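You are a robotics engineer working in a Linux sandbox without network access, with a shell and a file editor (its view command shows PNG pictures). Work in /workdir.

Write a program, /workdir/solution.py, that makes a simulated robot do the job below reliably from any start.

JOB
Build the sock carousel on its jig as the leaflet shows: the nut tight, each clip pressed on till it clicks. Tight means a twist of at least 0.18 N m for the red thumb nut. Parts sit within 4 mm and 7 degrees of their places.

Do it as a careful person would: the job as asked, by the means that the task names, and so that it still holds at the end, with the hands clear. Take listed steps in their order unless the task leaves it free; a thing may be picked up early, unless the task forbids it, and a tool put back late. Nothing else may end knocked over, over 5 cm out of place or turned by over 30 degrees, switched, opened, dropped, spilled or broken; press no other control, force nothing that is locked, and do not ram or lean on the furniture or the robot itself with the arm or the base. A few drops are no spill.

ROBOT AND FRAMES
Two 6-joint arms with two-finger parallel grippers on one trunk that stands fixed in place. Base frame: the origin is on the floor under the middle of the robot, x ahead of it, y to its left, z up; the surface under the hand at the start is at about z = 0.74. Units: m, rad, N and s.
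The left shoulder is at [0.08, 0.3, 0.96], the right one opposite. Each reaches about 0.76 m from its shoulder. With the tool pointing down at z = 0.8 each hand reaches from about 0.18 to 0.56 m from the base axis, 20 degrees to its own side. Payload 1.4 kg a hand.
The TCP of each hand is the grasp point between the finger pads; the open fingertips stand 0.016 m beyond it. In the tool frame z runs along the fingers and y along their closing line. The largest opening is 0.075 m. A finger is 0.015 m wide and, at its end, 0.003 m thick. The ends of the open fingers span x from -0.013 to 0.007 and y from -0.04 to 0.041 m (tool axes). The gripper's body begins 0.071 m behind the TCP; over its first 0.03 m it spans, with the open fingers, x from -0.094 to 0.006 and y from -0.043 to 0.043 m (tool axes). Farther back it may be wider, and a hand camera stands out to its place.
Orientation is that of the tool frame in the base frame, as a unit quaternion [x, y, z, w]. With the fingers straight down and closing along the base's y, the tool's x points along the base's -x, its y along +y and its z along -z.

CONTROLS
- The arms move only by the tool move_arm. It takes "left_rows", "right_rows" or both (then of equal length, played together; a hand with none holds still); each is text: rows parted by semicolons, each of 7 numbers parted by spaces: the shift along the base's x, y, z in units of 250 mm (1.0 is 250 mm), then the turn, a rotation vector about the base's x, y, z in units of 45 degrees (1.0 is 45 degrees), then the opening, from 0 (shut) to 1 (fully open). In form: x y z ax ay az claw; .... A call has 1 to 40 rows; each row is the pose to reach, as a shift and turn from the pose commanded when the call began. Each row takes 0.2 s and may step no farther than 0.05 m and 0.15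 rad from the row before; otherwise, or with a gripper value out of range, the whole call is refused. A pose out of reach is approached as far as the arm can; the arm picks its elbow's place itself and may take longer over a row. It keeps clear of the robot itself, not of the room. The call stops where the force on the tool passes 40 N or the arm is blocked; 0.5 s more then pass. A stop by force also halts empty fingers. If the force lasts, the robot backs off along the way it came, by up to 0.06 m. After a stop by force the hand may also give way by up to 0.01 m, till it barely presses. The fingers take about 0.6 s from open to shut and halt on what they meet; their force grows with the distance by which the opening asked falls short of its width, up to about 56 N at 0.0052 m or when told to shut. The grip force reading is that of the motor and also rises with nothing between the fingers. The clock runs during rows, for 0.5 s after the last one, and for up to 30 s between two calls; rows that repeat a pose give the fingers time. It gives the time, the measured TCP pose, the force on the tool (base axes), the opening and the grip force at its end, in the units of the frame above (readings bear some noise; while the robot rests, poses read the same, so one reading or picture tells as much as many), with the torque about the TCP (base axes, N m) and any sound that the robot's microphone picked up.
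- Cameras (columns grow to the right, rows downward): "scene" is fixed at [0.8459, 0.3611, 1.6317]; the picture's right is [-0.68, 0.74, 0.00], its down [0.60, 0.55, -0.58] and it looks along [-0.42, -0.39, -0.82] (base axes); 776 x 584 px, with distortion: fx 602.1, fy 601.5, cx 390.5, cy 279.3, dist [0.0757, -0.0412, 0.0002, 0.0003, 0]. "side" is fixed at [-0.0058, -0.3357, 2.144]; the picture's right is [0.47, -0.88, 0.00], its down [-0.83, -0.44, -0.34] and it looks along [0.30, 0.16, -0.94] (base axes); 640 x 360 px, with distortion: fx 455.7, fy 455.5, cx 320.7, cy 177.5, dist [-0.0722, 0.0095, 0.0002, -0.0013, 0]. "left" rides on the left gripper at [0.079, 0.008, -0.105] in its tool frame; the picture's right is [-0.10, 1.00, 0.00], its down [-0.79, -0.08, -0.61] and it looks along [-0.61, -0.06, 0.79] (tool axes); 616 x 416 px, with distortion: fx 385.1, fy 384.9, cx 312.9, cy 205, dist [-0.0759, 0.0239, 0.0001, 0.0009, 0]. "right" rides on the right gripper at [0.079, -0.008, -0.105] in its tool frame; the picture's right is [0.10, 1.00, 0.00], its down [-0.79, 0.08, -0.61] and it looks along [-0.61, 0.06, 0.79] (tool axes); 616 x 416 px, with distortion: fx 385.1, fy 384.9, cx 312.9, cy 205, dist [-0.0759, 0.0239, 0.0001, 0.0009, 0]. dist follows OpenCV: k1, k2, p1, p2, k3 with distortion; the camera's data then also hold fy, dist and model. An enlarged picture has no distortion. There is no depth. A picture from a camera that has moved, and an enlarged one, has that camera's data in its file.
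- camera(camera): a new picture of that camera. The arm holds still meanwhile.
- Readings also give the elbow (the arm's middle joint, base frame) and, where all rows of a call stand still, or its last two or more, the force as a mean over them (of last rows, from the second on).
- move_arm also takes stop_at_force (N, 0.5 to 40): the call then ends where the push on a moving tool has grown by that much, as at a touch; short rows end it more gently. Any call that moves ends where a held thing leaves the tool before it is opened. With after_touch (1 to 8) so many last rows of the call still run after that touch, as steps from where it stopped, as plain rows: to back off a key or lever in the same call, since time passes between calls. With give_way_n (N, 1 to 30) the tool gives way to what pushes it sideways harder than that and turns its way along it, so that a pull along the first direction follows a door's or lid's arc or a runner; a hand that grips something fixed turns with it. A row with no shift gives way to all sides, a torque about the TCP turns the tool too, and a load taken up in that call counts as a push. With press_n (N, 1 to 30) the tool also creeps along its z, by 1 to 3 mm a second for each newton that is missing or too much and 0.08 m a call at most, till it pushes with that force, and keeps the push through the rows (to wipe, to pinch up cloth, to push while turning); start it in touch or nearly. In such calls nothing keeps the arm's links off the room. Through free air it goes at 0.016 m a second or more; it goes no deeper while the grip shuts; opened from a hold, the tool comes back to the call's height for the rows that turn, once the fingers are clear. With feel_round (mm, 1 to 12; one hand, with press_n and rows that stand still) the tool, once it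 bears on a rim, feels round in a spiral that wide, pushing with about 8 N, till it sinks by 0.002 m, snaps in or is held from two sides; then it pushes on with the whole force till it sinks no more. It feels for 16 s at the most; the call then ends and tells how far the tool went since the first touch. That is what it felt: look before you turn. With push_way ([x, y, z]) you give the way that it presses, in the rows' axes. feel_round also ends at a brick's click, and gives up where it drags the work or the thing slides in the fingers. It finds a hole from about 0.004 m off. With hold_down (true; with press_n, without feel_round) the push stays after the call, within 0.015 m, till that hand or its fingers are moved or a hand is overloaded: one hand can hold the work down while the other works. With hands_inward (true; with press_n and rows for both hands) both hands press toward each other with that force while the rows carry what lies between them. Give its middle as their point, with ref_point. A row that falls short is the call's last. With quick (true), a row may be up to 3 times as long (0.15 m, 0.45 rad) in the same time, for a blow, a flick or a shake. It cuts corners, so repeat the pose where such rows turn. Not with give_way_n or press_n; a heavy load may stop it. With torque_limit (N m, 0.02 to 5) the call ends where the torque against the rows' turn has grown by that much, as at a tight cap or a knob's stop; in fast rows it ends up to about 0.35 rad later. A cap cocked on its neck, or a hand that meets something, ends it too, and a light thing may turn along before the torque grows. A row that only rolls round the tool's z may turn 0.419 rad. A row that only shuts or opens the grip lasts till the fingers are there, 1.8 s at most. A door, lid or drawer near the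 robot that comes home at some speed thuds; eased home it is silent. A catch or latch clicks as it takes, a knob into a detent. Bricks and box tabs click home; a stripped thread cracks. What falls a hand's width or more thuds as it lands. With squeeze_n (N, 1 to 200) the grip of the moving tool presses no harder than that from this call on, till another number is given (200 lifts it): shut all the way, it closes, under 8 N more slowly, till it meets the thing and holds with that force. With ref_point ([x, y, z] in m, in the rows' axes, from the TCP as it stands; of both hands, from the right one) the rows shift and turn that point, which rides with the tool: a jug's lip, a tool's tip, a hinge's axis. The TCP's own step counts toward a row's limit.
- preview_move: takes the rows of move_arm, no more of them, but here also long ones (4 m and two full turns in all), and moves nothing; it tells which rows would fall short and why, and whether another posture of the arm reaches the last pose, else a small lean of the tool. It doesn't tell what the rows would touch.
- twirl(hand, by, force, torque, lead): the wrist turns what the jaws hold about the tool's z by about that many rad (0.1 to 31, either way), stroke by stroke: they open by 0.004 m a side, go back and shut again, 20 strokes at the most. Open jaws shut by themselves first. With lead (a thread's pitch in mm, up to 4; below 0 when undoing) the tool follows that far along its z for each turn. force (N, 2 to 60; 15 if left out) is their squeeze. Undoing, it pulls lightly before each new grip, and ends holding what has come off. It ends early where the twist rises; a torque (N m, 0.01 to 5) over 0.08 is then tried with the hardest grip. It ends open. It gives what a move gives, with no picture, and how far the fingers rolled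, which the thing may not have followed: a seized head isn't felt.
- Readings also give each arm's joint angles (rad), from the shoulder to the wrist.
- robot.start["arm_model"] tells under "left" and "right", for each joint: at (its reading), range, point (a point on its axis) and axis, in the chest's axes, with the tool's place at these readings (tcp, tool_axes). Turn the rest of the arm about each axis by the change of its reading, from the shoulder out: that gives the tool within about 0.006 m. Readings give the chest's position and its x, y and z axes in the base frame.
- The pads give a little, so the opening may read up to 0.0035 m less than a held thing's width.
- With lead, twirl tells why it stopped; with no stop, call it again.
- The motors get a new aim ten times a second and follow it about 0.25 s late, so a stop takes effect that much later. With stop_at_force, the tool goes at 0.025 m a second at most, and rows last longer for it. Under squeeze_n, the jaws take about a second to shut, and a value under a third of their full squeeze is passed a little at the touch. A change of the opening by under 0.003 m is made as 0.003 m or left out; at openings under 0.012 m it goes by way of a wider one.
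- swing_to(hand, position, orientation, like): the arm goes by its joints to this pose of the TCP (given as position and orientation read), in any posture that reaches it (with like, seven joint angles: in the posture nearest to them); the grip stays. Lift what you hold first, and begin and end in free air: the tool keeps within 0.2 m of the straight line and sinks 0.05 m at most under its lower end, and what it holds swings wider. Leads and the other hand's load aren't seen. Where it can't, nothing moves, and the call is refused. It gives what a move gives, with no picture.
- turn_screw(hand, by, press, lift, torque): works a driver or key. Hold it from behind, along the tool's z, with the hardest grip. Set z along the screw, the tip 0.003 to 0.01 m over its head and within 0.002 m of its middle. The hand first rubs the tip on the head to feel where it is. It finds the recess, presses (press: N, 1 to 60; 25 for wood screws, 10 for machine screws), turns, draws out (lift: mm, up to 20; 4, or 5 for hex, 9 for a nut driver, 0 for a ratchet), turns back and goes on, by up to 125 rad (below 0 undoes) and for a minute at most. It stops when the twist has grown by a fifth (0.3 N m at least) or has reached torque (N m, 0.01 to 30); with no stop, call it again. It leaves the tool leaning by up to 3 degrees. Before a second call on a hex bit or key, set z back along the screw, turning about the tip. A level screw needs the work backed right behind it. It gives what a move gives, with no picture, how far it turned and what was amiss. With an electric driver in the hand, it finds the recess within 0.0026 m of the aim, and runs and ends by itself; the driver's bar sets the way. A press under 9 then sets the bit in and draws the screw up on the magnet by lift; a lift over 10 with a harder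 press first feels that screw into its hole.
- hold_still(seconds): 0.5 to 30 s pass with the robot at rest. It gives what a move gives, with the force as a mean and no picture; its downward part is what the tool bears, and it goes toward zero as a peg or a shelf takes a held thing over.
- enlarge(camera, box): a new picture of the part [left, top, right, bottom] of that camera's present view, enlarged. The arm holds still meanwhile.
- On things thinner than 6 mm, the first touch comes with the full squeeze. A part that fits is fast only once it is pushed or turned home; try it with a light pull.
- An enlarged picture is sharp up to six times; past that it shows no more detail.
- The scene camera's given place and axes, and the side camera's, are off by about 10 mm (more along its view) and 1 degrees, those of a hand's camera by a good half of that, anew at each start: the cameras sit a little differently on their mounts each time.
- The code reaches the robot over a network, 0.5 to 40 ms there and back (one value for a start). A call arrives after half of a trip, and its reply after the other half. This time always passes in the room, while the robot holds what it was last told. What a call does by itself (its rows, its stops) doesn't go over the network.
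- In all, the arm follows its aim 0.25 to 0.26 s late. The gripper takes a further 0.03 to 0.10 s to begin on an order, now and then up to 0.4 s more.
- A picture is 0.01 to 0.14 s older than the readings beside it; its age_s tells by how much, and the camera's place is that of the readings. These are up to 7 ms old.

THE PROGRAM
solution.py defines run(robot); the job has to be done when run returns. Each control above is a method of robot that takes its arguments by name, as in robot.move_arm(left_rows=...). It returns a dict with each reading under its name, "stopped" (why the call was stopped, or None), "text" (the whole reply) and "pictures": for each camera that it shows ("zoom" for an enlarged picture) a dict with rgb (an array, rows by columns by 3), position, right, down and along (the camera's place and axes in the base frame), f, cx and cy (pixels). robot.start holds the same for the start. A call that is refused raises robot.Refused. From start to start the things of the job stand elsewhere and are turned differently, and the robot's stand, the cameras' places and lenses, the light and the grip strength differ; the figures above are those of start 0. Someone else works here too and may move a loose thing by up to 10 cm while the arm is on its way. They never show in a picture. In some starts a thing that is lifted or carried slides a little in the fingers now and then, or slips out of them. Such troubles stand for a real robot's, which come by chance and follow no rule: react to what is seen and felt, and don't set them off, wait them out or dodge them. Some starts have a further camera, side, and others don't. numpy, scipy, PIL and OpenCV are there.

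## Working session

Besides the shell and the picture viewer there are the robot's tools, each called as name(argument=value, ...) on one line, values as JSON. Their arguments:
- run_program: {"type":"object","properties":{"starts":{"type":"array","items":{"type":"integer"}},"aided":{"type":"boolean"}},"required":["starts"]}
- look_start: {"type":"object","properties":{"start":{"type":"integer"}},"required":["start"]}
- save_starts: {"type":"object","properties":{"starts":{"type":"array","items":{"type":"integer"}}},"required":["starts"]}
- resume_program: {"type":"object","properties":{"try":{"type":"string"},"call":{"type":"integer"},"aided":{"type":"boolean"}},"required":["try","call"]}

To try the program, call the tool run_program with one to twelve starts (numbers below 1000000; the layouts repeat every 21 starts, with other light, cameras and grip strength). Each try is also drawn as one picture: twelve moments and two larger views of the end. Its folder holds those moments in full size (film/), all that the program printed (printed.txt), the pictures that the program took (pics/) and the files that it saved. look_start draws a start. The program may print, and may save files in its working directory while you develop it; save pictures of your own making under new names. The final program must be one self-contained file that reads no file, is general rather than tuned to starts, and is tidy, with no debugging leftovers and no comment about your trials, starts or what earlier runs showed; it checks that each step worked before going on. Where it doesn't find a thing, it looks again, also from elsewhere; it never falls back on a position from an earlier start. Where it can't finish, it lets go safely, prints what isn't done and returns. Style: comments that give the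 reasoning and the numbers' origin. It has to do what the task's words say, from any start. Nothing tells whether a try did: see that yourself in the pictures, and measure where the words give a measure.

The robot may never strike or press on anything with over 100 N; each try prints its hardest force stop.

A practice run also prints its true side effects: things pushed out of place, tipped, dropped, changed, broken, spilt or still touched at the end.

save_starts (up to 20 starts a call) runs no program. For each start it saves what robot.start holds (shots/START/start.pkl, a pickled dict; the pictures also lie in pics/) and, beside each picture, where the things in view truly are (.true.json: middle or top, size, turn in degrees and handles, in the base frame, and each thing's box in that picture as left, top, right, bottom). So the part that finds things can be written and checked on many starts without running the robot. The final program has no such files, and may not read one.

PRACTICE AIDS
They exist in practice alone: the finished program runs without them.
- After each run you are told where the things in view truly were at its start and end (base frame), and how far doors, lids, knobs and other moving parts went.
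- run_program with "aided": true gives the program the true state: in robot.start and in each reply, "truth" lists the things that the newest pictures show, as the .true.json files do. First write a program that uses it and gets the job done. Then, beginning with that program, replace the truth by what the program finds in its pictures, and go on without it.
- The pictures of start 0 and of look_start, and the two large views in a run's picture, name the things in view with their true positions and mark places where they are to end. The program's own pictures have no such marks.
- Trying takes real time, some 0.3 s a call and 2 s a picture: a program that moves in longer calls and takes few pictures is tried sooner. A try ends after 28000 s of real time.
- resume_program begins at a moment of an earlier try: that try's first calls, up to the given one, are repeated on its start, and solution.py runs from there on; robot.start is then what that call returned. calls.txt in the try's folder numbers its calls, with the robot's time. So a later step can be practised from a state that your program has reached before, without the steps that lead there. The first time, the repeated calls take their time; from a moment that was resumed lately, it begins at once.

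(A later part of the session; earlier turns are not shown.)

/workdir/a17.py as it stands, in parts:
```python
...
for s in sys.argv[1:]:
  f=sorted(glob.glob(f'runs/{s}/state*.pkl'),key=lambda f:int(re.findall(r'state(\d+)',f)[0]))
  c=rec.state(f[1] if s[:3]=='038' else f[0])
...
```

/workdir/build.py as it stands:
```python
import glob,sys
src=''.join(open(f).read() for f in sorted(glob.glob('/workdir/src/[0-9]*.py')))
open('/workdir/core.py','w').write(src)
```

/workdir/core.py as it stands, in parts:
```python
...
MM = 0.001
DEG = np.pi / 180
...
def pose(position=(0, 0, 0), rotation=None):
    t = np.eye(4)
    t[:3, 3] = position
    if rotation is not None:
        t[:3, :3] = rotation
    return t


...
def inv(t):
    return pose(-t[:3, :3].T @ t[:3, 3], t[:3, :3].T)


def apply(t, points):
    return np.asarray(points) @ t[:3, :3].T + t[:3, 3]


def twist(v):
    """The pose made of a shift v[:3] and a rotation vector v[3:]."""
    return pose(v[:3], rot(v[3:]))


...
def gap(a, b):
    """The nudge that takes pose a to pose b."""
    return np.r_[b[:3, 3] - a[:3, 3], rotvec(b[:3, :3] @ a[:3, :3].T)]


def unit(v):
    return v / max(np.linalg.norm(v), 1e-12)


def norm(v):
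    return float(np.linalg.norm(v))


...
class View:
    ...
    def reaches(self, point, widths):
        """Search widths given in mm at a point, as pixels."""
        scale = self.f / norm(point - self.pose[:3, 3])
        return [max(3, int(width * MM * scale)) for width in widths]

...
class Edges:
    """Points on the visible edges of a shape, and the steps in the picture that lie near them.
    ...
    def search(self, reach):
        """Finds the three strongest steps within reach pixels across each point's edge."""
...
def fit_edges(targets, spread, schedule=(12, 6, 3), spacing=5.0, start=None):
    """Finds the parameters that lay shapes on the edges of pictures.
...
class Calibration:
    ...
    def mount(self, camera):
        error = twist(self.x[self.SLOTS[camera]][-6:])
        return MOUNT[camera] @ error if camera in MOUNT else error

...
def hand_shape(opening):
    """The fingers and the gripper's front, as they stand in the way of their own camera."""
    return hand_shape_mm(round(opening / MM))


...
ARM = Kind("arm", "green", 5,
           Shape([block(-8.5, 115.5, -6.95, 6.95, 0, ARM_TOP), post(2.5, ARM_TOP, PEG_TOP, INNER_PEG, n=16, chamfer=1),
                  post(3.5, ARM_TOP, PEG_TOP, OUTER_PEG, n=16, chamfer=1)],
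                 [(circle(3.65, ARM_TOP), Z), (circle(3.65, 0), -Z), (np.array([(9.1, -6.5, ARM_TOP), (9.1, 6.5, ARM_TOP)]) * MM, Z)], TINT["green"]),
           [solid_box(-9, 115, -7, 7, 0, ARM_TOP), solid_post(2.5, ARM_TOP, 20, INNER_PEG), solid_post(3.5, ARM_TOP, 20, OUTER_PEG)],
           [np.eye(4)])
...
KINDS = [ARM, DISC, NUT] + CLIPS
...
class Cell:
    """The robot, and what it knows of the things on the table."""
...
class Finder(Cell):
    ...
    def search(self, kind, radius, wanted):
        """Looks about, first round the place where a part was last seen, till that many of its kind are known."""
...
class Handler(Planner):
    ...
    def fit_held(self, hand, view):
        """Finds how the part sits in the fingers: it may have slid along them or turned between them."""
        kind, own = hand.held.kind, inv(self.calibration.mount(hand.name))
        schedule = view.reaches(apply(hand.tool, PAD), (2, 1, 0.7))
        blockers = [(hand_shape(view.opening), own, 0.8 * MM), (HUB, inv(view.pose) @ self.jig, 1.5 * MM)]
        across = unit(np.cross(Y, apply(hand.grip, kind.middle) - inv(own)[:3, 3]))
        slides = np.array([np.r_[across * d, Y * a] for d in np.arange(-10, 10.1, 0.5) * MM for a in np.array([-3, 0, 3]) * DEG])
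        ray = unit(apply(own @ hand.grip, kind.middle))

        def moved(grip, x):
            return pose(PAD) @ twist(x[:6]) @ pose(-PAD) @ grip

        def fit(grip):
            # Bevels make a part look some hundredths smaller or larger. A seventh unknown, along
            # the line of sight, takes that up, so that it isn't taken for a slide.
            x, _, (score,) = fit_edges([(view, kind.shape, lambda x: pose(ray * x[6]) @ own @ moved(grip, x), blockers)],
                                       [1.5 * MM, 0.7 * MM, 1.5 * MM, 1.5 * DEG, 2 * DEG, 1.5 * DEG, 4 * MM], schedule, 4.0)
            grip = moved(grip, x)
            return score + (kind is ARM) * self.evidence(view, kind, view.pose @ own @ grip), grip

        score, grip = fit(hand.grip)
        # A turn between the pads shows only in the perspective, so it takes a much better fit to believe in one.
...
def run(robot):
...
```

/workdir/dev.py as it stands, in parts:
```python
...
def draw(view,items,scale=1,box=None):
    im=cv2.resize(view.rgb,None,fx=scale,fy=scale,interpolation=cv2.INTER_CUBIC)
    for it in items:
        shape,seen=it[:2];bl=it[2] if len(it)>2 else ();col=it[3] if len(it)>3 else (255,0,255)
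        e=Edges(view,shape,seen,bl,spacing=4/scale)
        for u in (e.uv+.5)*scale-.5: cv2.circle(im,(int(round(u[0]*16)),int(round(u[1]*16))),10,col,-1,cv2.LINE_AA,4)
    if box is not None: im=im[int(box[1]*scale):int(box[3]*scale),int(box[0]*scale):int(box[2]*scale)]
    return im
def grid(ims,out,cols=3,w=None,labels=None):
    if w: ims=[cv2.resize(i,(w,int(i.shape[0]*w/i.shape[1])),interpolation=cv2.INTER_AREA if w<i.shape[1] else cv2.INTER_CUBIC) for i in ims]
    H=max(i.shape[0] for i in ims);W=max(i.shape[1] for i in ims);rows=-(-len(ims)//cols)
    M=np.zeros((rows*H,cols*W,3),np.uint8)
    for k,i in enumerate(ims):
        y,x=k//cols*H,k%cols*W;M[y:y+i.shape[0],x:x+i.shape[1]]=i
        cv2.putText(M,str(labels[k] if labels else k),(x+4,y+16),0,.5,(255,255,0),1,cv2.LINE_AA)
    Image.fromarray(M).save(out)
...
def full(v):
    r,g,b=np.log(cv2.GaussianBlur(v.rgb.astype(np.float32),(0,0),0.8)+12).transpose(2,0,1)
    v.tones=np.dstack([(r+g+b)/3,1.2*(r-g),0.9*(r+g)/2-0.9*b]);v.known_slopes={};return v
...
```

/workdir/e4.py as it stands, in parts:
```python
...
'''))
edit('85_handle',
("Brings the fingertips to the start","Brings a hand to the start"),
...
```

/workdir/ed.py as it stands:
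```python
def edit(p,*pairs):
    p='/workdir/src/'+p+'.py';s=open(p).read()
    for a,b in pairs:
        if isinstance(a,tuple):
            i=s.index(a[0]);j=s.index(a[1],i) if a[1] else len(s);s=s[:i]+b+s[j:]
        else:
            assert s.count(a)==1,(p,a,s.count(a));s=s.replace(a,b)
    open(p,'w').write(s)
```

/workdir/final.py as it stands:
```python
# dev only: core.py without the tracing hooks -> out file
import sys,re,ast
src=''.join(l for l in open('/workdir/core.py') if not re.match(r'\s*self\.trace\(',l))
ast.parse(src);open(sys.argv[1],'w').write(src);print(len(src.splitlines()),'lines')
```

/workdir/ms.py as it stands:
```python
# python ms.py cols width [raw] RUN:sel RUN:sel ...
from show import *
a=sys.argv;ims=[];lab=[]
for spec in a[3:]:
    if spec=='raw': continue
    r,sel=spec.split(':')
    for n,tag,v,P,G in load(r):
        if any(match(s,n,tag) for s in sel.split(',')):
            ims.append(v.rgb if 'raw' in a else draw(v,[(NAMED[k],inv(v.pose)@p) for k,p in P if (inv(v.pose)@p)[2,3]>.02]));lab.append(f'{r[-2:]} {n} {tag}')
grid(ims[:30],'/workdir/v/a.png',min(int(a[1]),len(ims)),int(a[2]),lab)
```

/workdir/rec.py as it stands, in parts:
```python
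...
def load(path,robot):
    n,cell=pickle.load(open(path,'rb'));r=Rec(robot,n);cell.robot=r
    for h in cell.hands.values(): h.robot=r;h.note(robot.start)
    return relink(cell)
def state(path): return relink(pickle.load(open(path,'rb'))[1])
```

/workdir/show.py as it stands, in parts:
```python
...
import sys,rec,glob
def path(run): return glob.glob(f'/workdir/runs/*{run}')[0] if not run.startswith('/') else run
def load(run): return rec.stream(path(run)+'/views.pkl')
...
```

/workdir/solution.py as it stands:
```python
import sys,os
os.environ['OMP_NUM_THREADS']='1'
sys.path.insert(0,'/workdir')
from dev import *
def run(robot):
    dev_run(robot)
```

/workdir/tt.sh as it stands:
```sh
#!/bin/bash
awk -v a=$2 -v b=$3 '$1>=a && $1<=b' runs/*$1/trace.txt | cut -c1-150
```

```bash
cd /workdir; cat show.py | head -20; cat > h1.py <<'EOF'
from show import *
import rec,glob,re,sys
def replay(run,only=None,thr=7):
    d=glob.glob(f'/workdir/runs/*{run}')[0]
    states=sorted(int(re.search(r'state(\d+)',f).group(1)) for f in glob.glob(d+'/state*.pkl'))
    for n,tag,v,P,G in load(run):
        if tag!='held': continue
        grip,name=G[v.camera]
        c=rec.state(f'{d}/state{max(s for s in states if s<=n)}.pkl') if max(s for s in states if s<=n)>0 else None
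        if c is None: c=rec.state(f'{d}/state{min(s for s in states if s>0)}.pkl')
        own=inv(c.calibration.mount(v.camera));kind=next(k for k in KINDS if k.name==name)
        res=inv(own)@inv(v.pose)@P[0][1]
        g=gap(grip,res)
        if abs(g[4])<thr*DEG: continue
        v=full(v);bl=[(hand_shape(v.opening),own,.8*MM),(HUB,inv(v.pose)@c.jig,1.5*MM)]
        out=[]
        for gg in (grip,res):
            e=Edges(v,kind.shape,own@gg,bl,4.0)
            x,_,(s,)=fit_edges([(v,kind.shape,lambda x:own@pose(PAD)@twist(x)@pose(-PAD)@gg,bl)],[1.5*MM,.7*MM,1.5*MM,1.5*DEG,2*DEG,1.5*DEG],v.reaches(apply(v.pose@own,PAD),(2,1,.7)),4.0)
            out.append((len(e),round(s,2),round(len(e)*s)))
        print(run,n,name,(g/([MM]*3+[DEG]*3)).round(1),out,flush=True)
for r in sys.argv[1:]: replay(r)
EOF
OMP_NUM_THREADS=1 python h1.py $(ls runs | grep -E '^03[38]_start')
```

```text
# python show.py RUN sel [cols] [width] [raw]; sel: comma list of call numbers, ranges a-b, or tags (tag@a-b)
from dev import *
import sys,rec,glob
def path(run): return glob.glob(f'/workdir/runs/*{run}')[0] if not run.startswith('/') else run
def load(run): return rec.stream(path(run)+'/views.pkl')
def match(s,n,tag):
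    if '@' in s: t,r=s.split('@');return t==tag and match(r,n,tag)
    if not s[0].isdigit(): return s==tag
    a,*b=map(int,s.split('-'));return a<=n<=(b[0] if b else a)
if __name__=='__main__':
    a=sys.argv;ims=[];lab=[]
    for n,tag,v,P,G in load(a[1]):
        if any(match(s,n,tag) for s in a[2].split(',')):
            ims.append(v.rgb if 'raw' in a else draw(v,[(NAMED[k],inv(v.pose)@p) for k,p in P if (inv(v.pose)@p)[2,3]>.02]));lab.append(f'{n} {tag}')
    cols=int(a[3]) if len(a)>3 else 4
    grid(ims[:30],'/workdir/v/a.png',min(cols,len(ims)),int(a[4]) if len(a)>4 else 460,lab)
033_start43 697 blue clip [ 4.6  0.5  2.4 -0.8 -7.3  0.2] [(242, 0.15, 37), (241, 0.75, 180)]
033_start43 877 blue clip [-12.5  -0.5 -15.6   0.  -23.2   0.3] [(248, 0.4, 98), (146, 0.7, 102)]
033_start43 879 blue clip [ -6.   -0.2 -19.7  -0.2 -23.   -0.3] [(189, 0.38, 73), (112, 0.75, 84)]
033_start47 967 blue clip [ -8.7   0.2 -21.5   0.2 -28.6  -0.5] [(206, 0.44, 90), (112, 0.74, 83)]
033_start50 262 arm [-2.1  0.2  2.1 -1.4 -7.8 -0.4] [(201, 0.42, 85), (171, 0.65, 111)]
033_start50 315 arm [ 2.7 -0.3 -1.5  0.2  7.3  0.3] [(162, 0.47, 76), (170, 0.59, 101)]
033_start59 204 arm [-10.1  -0.1 -19.2   0.3 -29.9  -0.3] [(390, 0.04, 17), (347, 0.21, 72)]
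033_start63 235 arm [ 3.1 -0.4 -2.6  1.1 13.1  0.2] [(189, 0.23, 44), (214, 0.5, 107)]
038_start126 158 arm [ 3.6  0.1 -1.   0.3 17.9 -0.1] [(137, 0.47, 65), (31, 0.85, 26)]
038_start56 141 arm [ 4.9  0.4 -1.7  2.4 13.4  2.7] [(205, 0.55, 112), (201, 0.59, 119)]
038_start56 632 yellow clip [ 0.6 -0.1 -4.6  0.   7.5 -0. ] [(224, 0.35, 79), (213, 0.6, 128)]
038_start73 209 arm [ 2.   0.2 -3.4  0.8 14.9  0.1] [(200, 0.29, 58), (242, 0.52, 126)]
```

```bash
cd /workdir; OMP_NUM_THREADS=1 python ms.py 3 520 033_start43:held@877-879 033_start47:held@967-969 038_start56:held@141 038_start73:held@209 038_start126:held@158; ./tt.sh 033_start43 865 900 | cut -c1-170
```

```text
867 step fit 2 x blue clip sim 1211 wall 2066 cpu 110
867 plan blue clip False 1.498 left [-48.   0.   0.] [-10.1   0.   46.9] 0.031 [580.1 -84.1 746.9] [506.8 364.9 820. ]
869 seen [0, 0, 0, 0, 2]
870 pin [59. 23. 15. 16.] 1.0 1.0 [582.4 -81.7 747.2] -2.034
874 take [ 0.2  0.1  0.4 -1.6 -4.1 -0.4] 0.014 60.1 [-1.8  1.  -0.5]
877 held 0.4 0.54 [-12.5  -0.5 -15.6   0.  -23.2   0.3] 14.0 -0.073
879 held 0.41 0.57 [ -6.   -0.2 -19.7  -0.2 -23.   -0.3] 14.0 -0.074
879 TROUBLE a pose is out of reach
879 step fit 2 x blue clip sim 1252 wall 2144 cpu 136
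882 held 0.41 0.41 [-0.  -0.2 -0.6  0.9 -0.2  0.6] 14.0 0.08
885 set [-8.4  9.   2.1  2.3  3.4  0.3] 5.612 [-3.9 -3.5 27.3]
889 plan blue clip False 0.057 left [-18.   0.   0.] [-11.6   0.   42.3] 0.031 [300.  560.  747.3] [311.4 395.4 820. ]
892 seen [0, 0, 0, 0, 2]
893 pin [36. 26. 23. 17.] 1.0 0.983 [292.3 573.  750.4] -3.106
893 plan blue clip False 0.057 left [-18.   0.   0.] [-11.6  -0.   42.3] 0.031 [292.3 573.  750.4] [311.4 395.4 820. ]
895 seen [0, 0, 0, 0, 2]
896 pin [73. 19. 27. 10.] 1.0 1.0 [285.7 576.3 748.3] -1.919
899 take [-0.3  0.1 -0.6  2.2  3.2  4.1] 0.014 59.7 [-0.7  0.   0.9]
```

View /workdir/v/a.png

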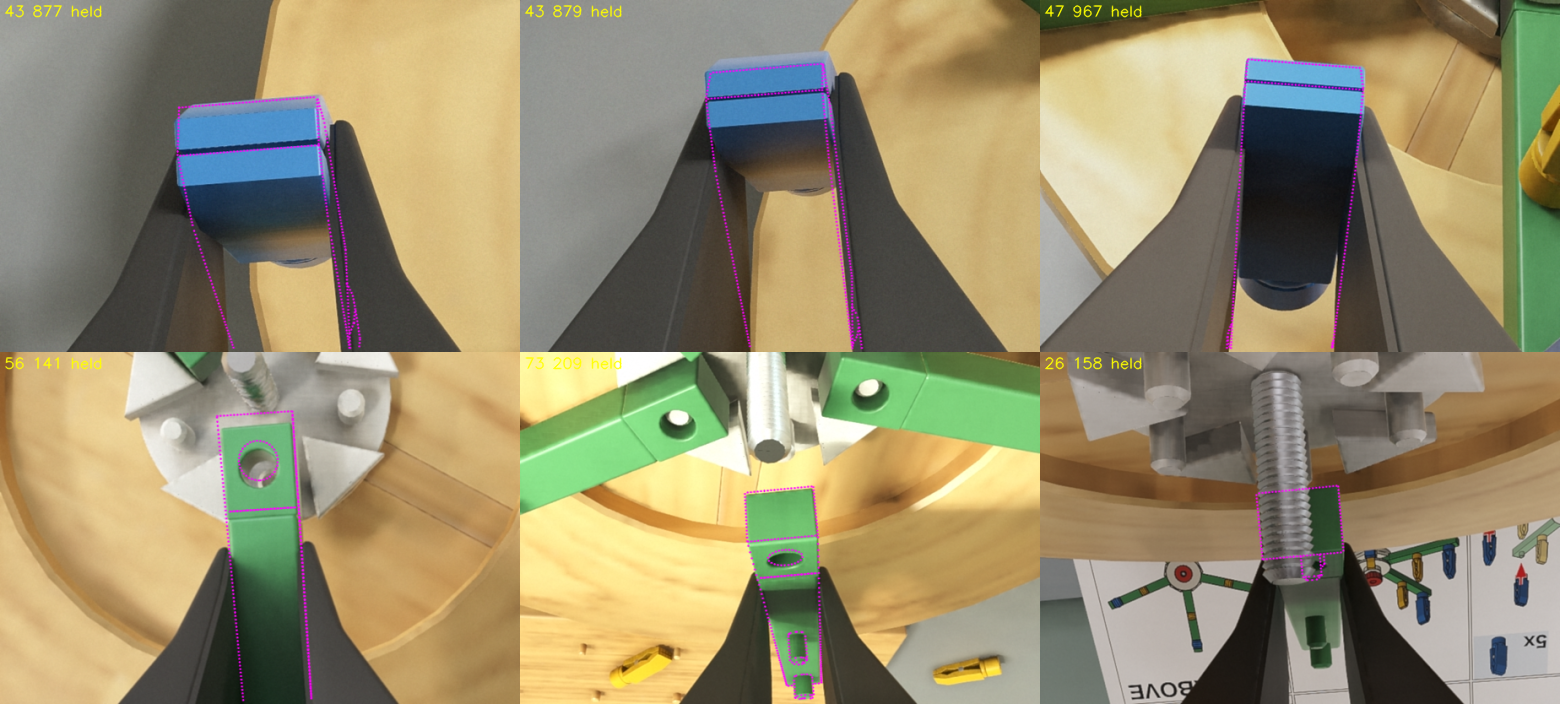

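```bash
cd /workdir; cat > /tmp/e.py <<'EOF'
from ed import edit
edit('85_handle',
("""        ray = unit(apply(own @ hand.grip, kind.middle))

        def moved(grip, x):
""","""        ray, due = unit(apply(own @ hand.grip, kind.middle)), len(Edges(view, kind.shape, own @ hand.grip, blockers))

        def moved(grip, x):
"""),
("""            grip = moved(grip, x)
            return score + (kind is ARM)""","""            grip = moved(grip, x)
            # A fit gains nothing by turning edges out of sight.
            score *= min(len(Edges(view, kind.shape, own @ grip, blockers)) / max(due, 1), 1)
            return score + (kind is ARM)"""))
EOF
PYTHONPATH=. python /tmp/e.py && python build.py && cat > h2.py <<'EOF'
from show import *
import rec,glob,re,sys
ims=[];lab=[]
def replay(run):
    d=glob.glob(f'/workdir/runs/*{run}')[0]
    states=sorted(int(re.search(r'state(\d+)',f).group(1)) for f in glob.glob(d+'/state*.pkl'))
    for n,tag,v,P,G in load(run):
        if tag!='held': continue
        grip,name=G[v.camera]
        k=max(s for s in states if s<=n) or min(s for s in states if s>0)
        c=rec.state(f'{d}/state{k}.pkl')
        own=inv(c.calibration.mount(v.camera));kind=next(k for k in KINDS if k.name==name)
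        res=inv(own)@inv(v.pose)@P[0][1]
        g=gap(grip,res)
        if abs(g[4])<4*DEG and norm(g[:3])<3*MM: continue
        v=full(v);Cell.trace=lambda *a:None
        h=SimpleNamespace(name=v.camera,held=SimpleNamespace(kind=kind),grip=grip,tool=v.pose@own,width=v.opening)
        c.fit_held(h,v);g2=gap(grip,h.grip);U=[MM]*3+[DEG]*3
        diff=norm((g-g2)/U)>1.5
        print(run,n,name,(g/U).round(1),(g2/U).round(1),'*'*diff,flush=True)
        if diff: ims.append(draw(v,[(kind.shape,own@res,(),(255,0,0)),(kind.shape,own@h.grip,(),(255,255,0))]));lab.append(f'{run[-3:]} {n}')
for r in sys.argv[1:]: replay(r)
grid(ims[:16],'/workdir/v/a.png',4,420,lab)
EOF
OMP_NUM_THREADS=1 python h2.py $(ls runs | grep -E '^03[38]_start') | cut -c1-150
```

```text
033_start43 697 blue clip [ 4.6  0.5  2.4 -0.8 -7.3  0.2] [ 4.6  0.5  2.4 -0.8 -7.3  0.2] 
033_start43 877 blue clip [-12.5  -0.5 -15.6   0.  -23.2   0.3] [-0.4  0.2 -0.8 -0.2 -0.6 -0.1] *
033_start43 879 blue clip [ -6.   -0.2 -19.7  -0.2 -23.   -0.3] [ 0.2 -0.7 -0.4  0.8  0.1  0.5] *
033_start43 949 blue clip [ 4.5  0.   3.2 -0.2  2.6 -0. ] [ 4.5  0.   3.2 -0.2  2.6 -0. ] 
033_start46 675 blue clip [ 3.   0.3  2.7  1.9 -0.4  0.4] [ 3.   0.3  2.7  1.9 -0.4  0.4] 
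033_start47 967 blue clip [ -8.7   0.2 -21.5   0.2 -28.6  -0.5] [-1.   0.4 -0.9 -0.5 -0.9 -0.7] *
033_start48 677 blue clip [ 2.8  0.1  2.6  1.   0.9 -2.2] [ 2.8  0.1  2.6  1.   0.9 -2.2] 
033_start48 875 blue clip [ 0.2  0.2  3.7 -0.6 -4.5  0.1] [ 0.2  0.2  3.7 -0.6 -4.5  0.1] 
033_start48 924 blue clip [ 3.   0.1  2.9  0.4 -1.1  1.7] [ 3.   0.1  2.9  0.4 -1.1  1.7] 
033_start50 262 arm [-2.1  0.2  2.1 -1.4 -7.8 -0.4] [-2.1  0.2  2.1 -1.4 -7.8 -0.4] 
033_start50 315 arm [ 2.7 -0.3 -1.5  0.2  7.3  0.3] [ 2.7 -0.3 -1.5  0.2  7.3  0.3] 
033_start50 338 arm [ 4.7  0.1  4.  -0.8  1.8 -0.9] [ 4.7  0.1  4.  -0.8  1.8 -0.9] 
033_start50 889 blue clip [ 0.3 -0.3  3.2 -0.9  3.  -0.4] [ 0.3 -0.3  3.2 -0.9  3.  -0.4] 
033_start51 232 arm [-2.  -0.2  0.2  0.2 -5.2  0.1] [-2.  -0.2  0.2  0.2 -5.2  0.1] 
033_start51 292 arm [ 2.7 -0.   0.  -0.1  5.5  0.4] [ 2.7 -0.   0.  -0.1  5.5  0.4] 
033_start51 606 yellow clip [ 1.8 -0.3 -2.9  0.6  6.3 -0.4] [ 1.8 -0.3 -2.9  0.6  6.3 -0.4] 
033_start58 711 yellow clip [ 1.6  1.1  2.5  1.1 -2.6  0.7] [ 1.6  1.1  2.5  1.1 -2.6  0.7] 
033_start59 204 arm [-10.1  -0.1 -19.2   0.3 -29.9  -0.3] [-0.7  0.3 -0.8 -0.  -0.3 -0.5] *
033_start59 226 arm [-1.4  0.3  0.7 -0.4 -4.2 -0.2] [-1.4  0.3  0.7 -0.4 -4.2 -0.2] 
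033_start60 433 yellow clip [ 1.2 -0.6  2.7 -0.3  3.6  1.3] [ 1.2 -0.6  2.7 -0.3  3.6  1.3] 
033_start60 493 yellow clip [ 2.6 -0.2 -1.4  0.1  4.  -0. ] [ 2.6 -0.2 -1.4  0.1  4.  -0. ] 
033_start63 235 arm [ 3.1 -0.4 -2.6  1.1 13.1  0.2] [ 3.1 -0.4 -2.6  1.1 13.1  0.2] 
033_start63 504 yellow clip [-2.4 -0.3 -1.9  0.3 -0.9  0.2] [-2.4 -0.3 -1.9  0.3 -0.9  0.2] 
033_start63 628 yellow clip [ 1.8 -0.1 -1.7 -0.1  4.1  0.3] [ 1.8 -0.1 -1.7 -0.1  4.1  0.3] 
033_start63 1283 blue clip [ 5.6 -0.5  3.3 -0.7  2.5 -0.4] [ 5.6 -0.5  3.3 -0.7  2.5 -0.4] 
038_start102 597 yellow clip [ 5.7  0.2  4.4 -0.4 -2.2  0.5] [ 5.7  0.2  4.4 -0.4 -2.2  0.5] 
038_start102 847 blue clip [ 4.2  0.3  1.4  1.8 -2.2 -1.3] [ 4.2  0.3  1.4  1.8 -2.2 -1.3] 
038_start126 158 arm [ 3.6  0.1 -1.   0.3 17.9 -0.1] [-0.4  0.4  0.5 -0.1 -0.2  0.6] *
038_start126 370 arm [ 2.6 -0.2  2.4 -0.   1.2  0.4] [ 2.6 -0.2  2.4 -0.   1.2  0.4] 
038_start126 390 arm [-3.  -0.  -1.9 -0.3 -3.3  0. ] [-3.  -0.  -1.9 -0.3 -3.3  0. ] 
038_start126 747 yellow clip [-2.8 -0.1 -0.1  0.  -5.  -1.1] [-2.8 -0.1 -0.1  0.  -5.  -1.1] 
038_start126 795 yellow clip [-2.8 -0.1 -1.9  0.5 -2.1 -0.2] [-2.8 -0.1 -1.9  0.5 -2.1 -0.2] 
038_start53 685 yellow clip [-2.8  0.4 -1.9 -0.3 -2.9 -0.1] [-0.2  0.6 -0.1 -0.8 -0.2  0.1] *
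038_start53 817 blue clip [-2.9 -0.2 -1.7  0.6  0.8  0.3] [-2.9 -0.2 -1.7  0.6  0.8  0.3] 
038_start54 390 yellow clip [-2.5 -0.1 -1.8 -0.1 -0.2  0. ] [-2.5 -0.1 -1.8 -0.1 -0.2  0. ] 
038_start55 562 blue clip [ 1.3  0.  -2.7 -0.2  4.7  0.3] [ 1.3  0.  -2.7 -0.2  4.7  0.3] 
038_start55 677 blue clip [-0.3 -0.2  3.4 -0.5 -4.5 -0.2] [-0.3 -0.2  3.4 -0.5 -4.5 -0.2] 
038_start55 720 blue clip [ 2.7 -0.6  0.1 -1.4 -5.5 -0.1] [ 2.7 -0.6  0.1 -1.4 -5.5 -0.1] 
038_start55 871 blue clip [ 3.   0.1  3.3 -1.2 -1.6 -0.2] [ 3.   0.1  3.3 -1.2 -1.6 -0.2] 
038_start56 141 arm [ 4.9  0.4 -1.7  2.4 13.4  2.7] [ 0.5  0.8 -0.4 -1.   2.6  0.1] *
038_start56 632 yellow clip [ 0.6 -0.1 -4.6  0.   7.5 -0. ] [ 0.6 -0.1 -4.6  0.   7.5 -0. ] 
038_start57 438 yellow clip [ 4.5  0.2  4.8 -0.8 -5.5  0. ] [ 4.5  0.2  4.8 -0.8 -5.5  0. ] 
038_start57 816 blue clip [ 4.8 -0.9  5.3 -2.9 -5.   0.1] [ 4.8 -0.9  5.3 -3.  -5.   0.1] 
038_start57 831 blue clip [ 2.4 -0.2  1.9 -1.9 -1.  -0.9] [ 2.4 -0.2  1.9 -1.9 -1.  -0.9] 
038_start61 510 yellow clip [-3.   0.1 -2.5 -0.1 -1.5 -0.4] [-3.   0.1 -2.5 -0.1 -1.5 -0.4] 
038_start64 95 blue clip [5.8 1.4 4.  0.1 4.6 1. ] [5.8 1.4 4.  0.1 4.6 1. ] 
038_start64 742 yellow clip [ 3.5  0.8  3.4  0.9 -2.1  1. ] [ 3.5  0.8  3.4  1.1 -2.   0.9] 
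038_start65 691 yellow clip [ 2.6 -0.3  1.5  2.3 -1.2  0.9] [ 2.6 -0.3  1.5  2.3 -1.2  0.9] 
038_start73 209 arm [ 2.   0.2 -3.4  0.8 14.9  0.1] [ 2.   0.2 -3.4  0.8 14.9  0.1] 
038_start73 535 yellow clip [ 0.7  0.1 -2.3 -0.1 -4.2 -0.4] [ 0.7  0.1 -2.3 -0.1 -4.2 -0.4] 
038_start73 672 blue clip [-2.4 -0.1 -2.  -1.7 -1.1  1.5] [-2.4 -0.1 -2.  -1.7 -1.1  1.5] 
038_start73 783 blue clip [ 4.3 -1.6  4.2 -0.  -1.1 -1.4] [ 4.3 -1.6  4.2 -0.  -1.1 -1.4] 
038_start87 643 yellow clip [ 0.7 -0.5  3.1  1.  -3.9 -0.5] [ 0.7 -0.5  3.1  1.  -3.9 -0.5] 
```

View /workdir/v/a.png

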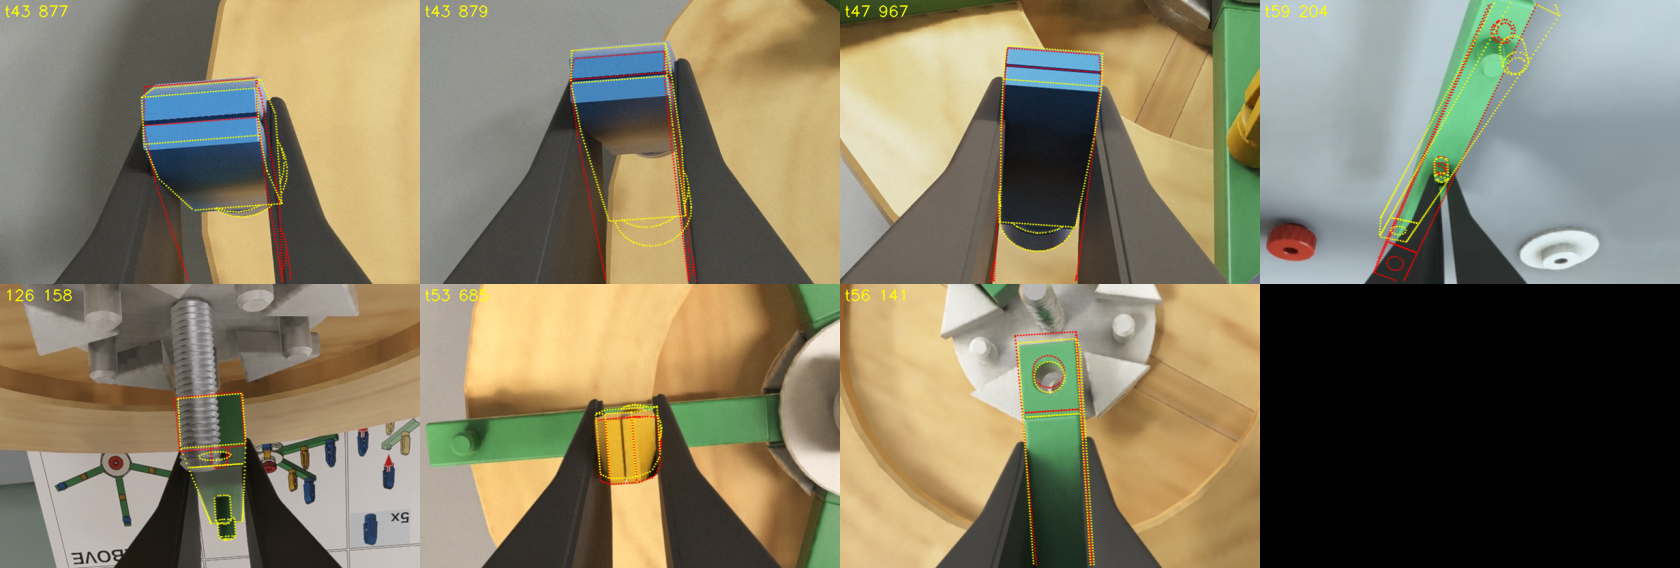

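```bash
cd /workdir; cat > /tmp/e.py <<'EOF'
from ed import edit
edit('85_handle',
("""            # A fit gains nothing by turning edges out of sight.
            score *= min(len(Edges(view, kind.shape, own @ grip, blockers)) / max(due, 1), 1)
""","""            # A fit gains nothing by turning edges out of sight; a slide may hide a tenth of them.
            score *= min(len(Edges(view, kind.shape, own @ grip, blockers)) / (0.9 * due + 1), 1)
"""))
EOF
PYTHONPATH=. python /tmp/e.py && python build.py && OMP_NUM_THREADS=1 python h2.py 033_start43 033_start47 038_start126 038_start53 038_start56 038_start73 | grep '\*' | cut -c1-150; python final.py solution.py; grep -n "trace(" solution.py | head; python -c "import solution; print('ok')"
```

```text
033_start43 877 blue clip [-12.5  -0.5 -15.6   0.  -23.2   0.3] [ 3.9 -0.4  2.8  0.2  6.   0.5] *
033_start43 879 blue clip [ -6.   -0.2 -19.7  -0.2 -23.   -0.3] [ 0.2 -0.7 -0.4  0.8  0.1  0.5] *
033_start47 967 blue clip [ -8.7   0.2 -21.5   0.2 -28.6  -0.5] [-1.   0.4 -0.9 -0.5 -0.9 -0.7] *
038_start126 158 arm [ 3.6  0.1 -1.   0.3 17.9 -0.1] [-0.4  0.4  0.5 -0.1 -0.2  0.6] *
038_start56 141 arm [ 4.9  0.4 -1.7  2.4 13.4  2.7] [ 0.5  0.8 -0.4 -1.   2.6  0.1] *
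2895 lines
1252:        if hub and (doubt > 6 or np.trace(unsure[3:, 3:]) > (2 * DEG) ** 2):
ok
```

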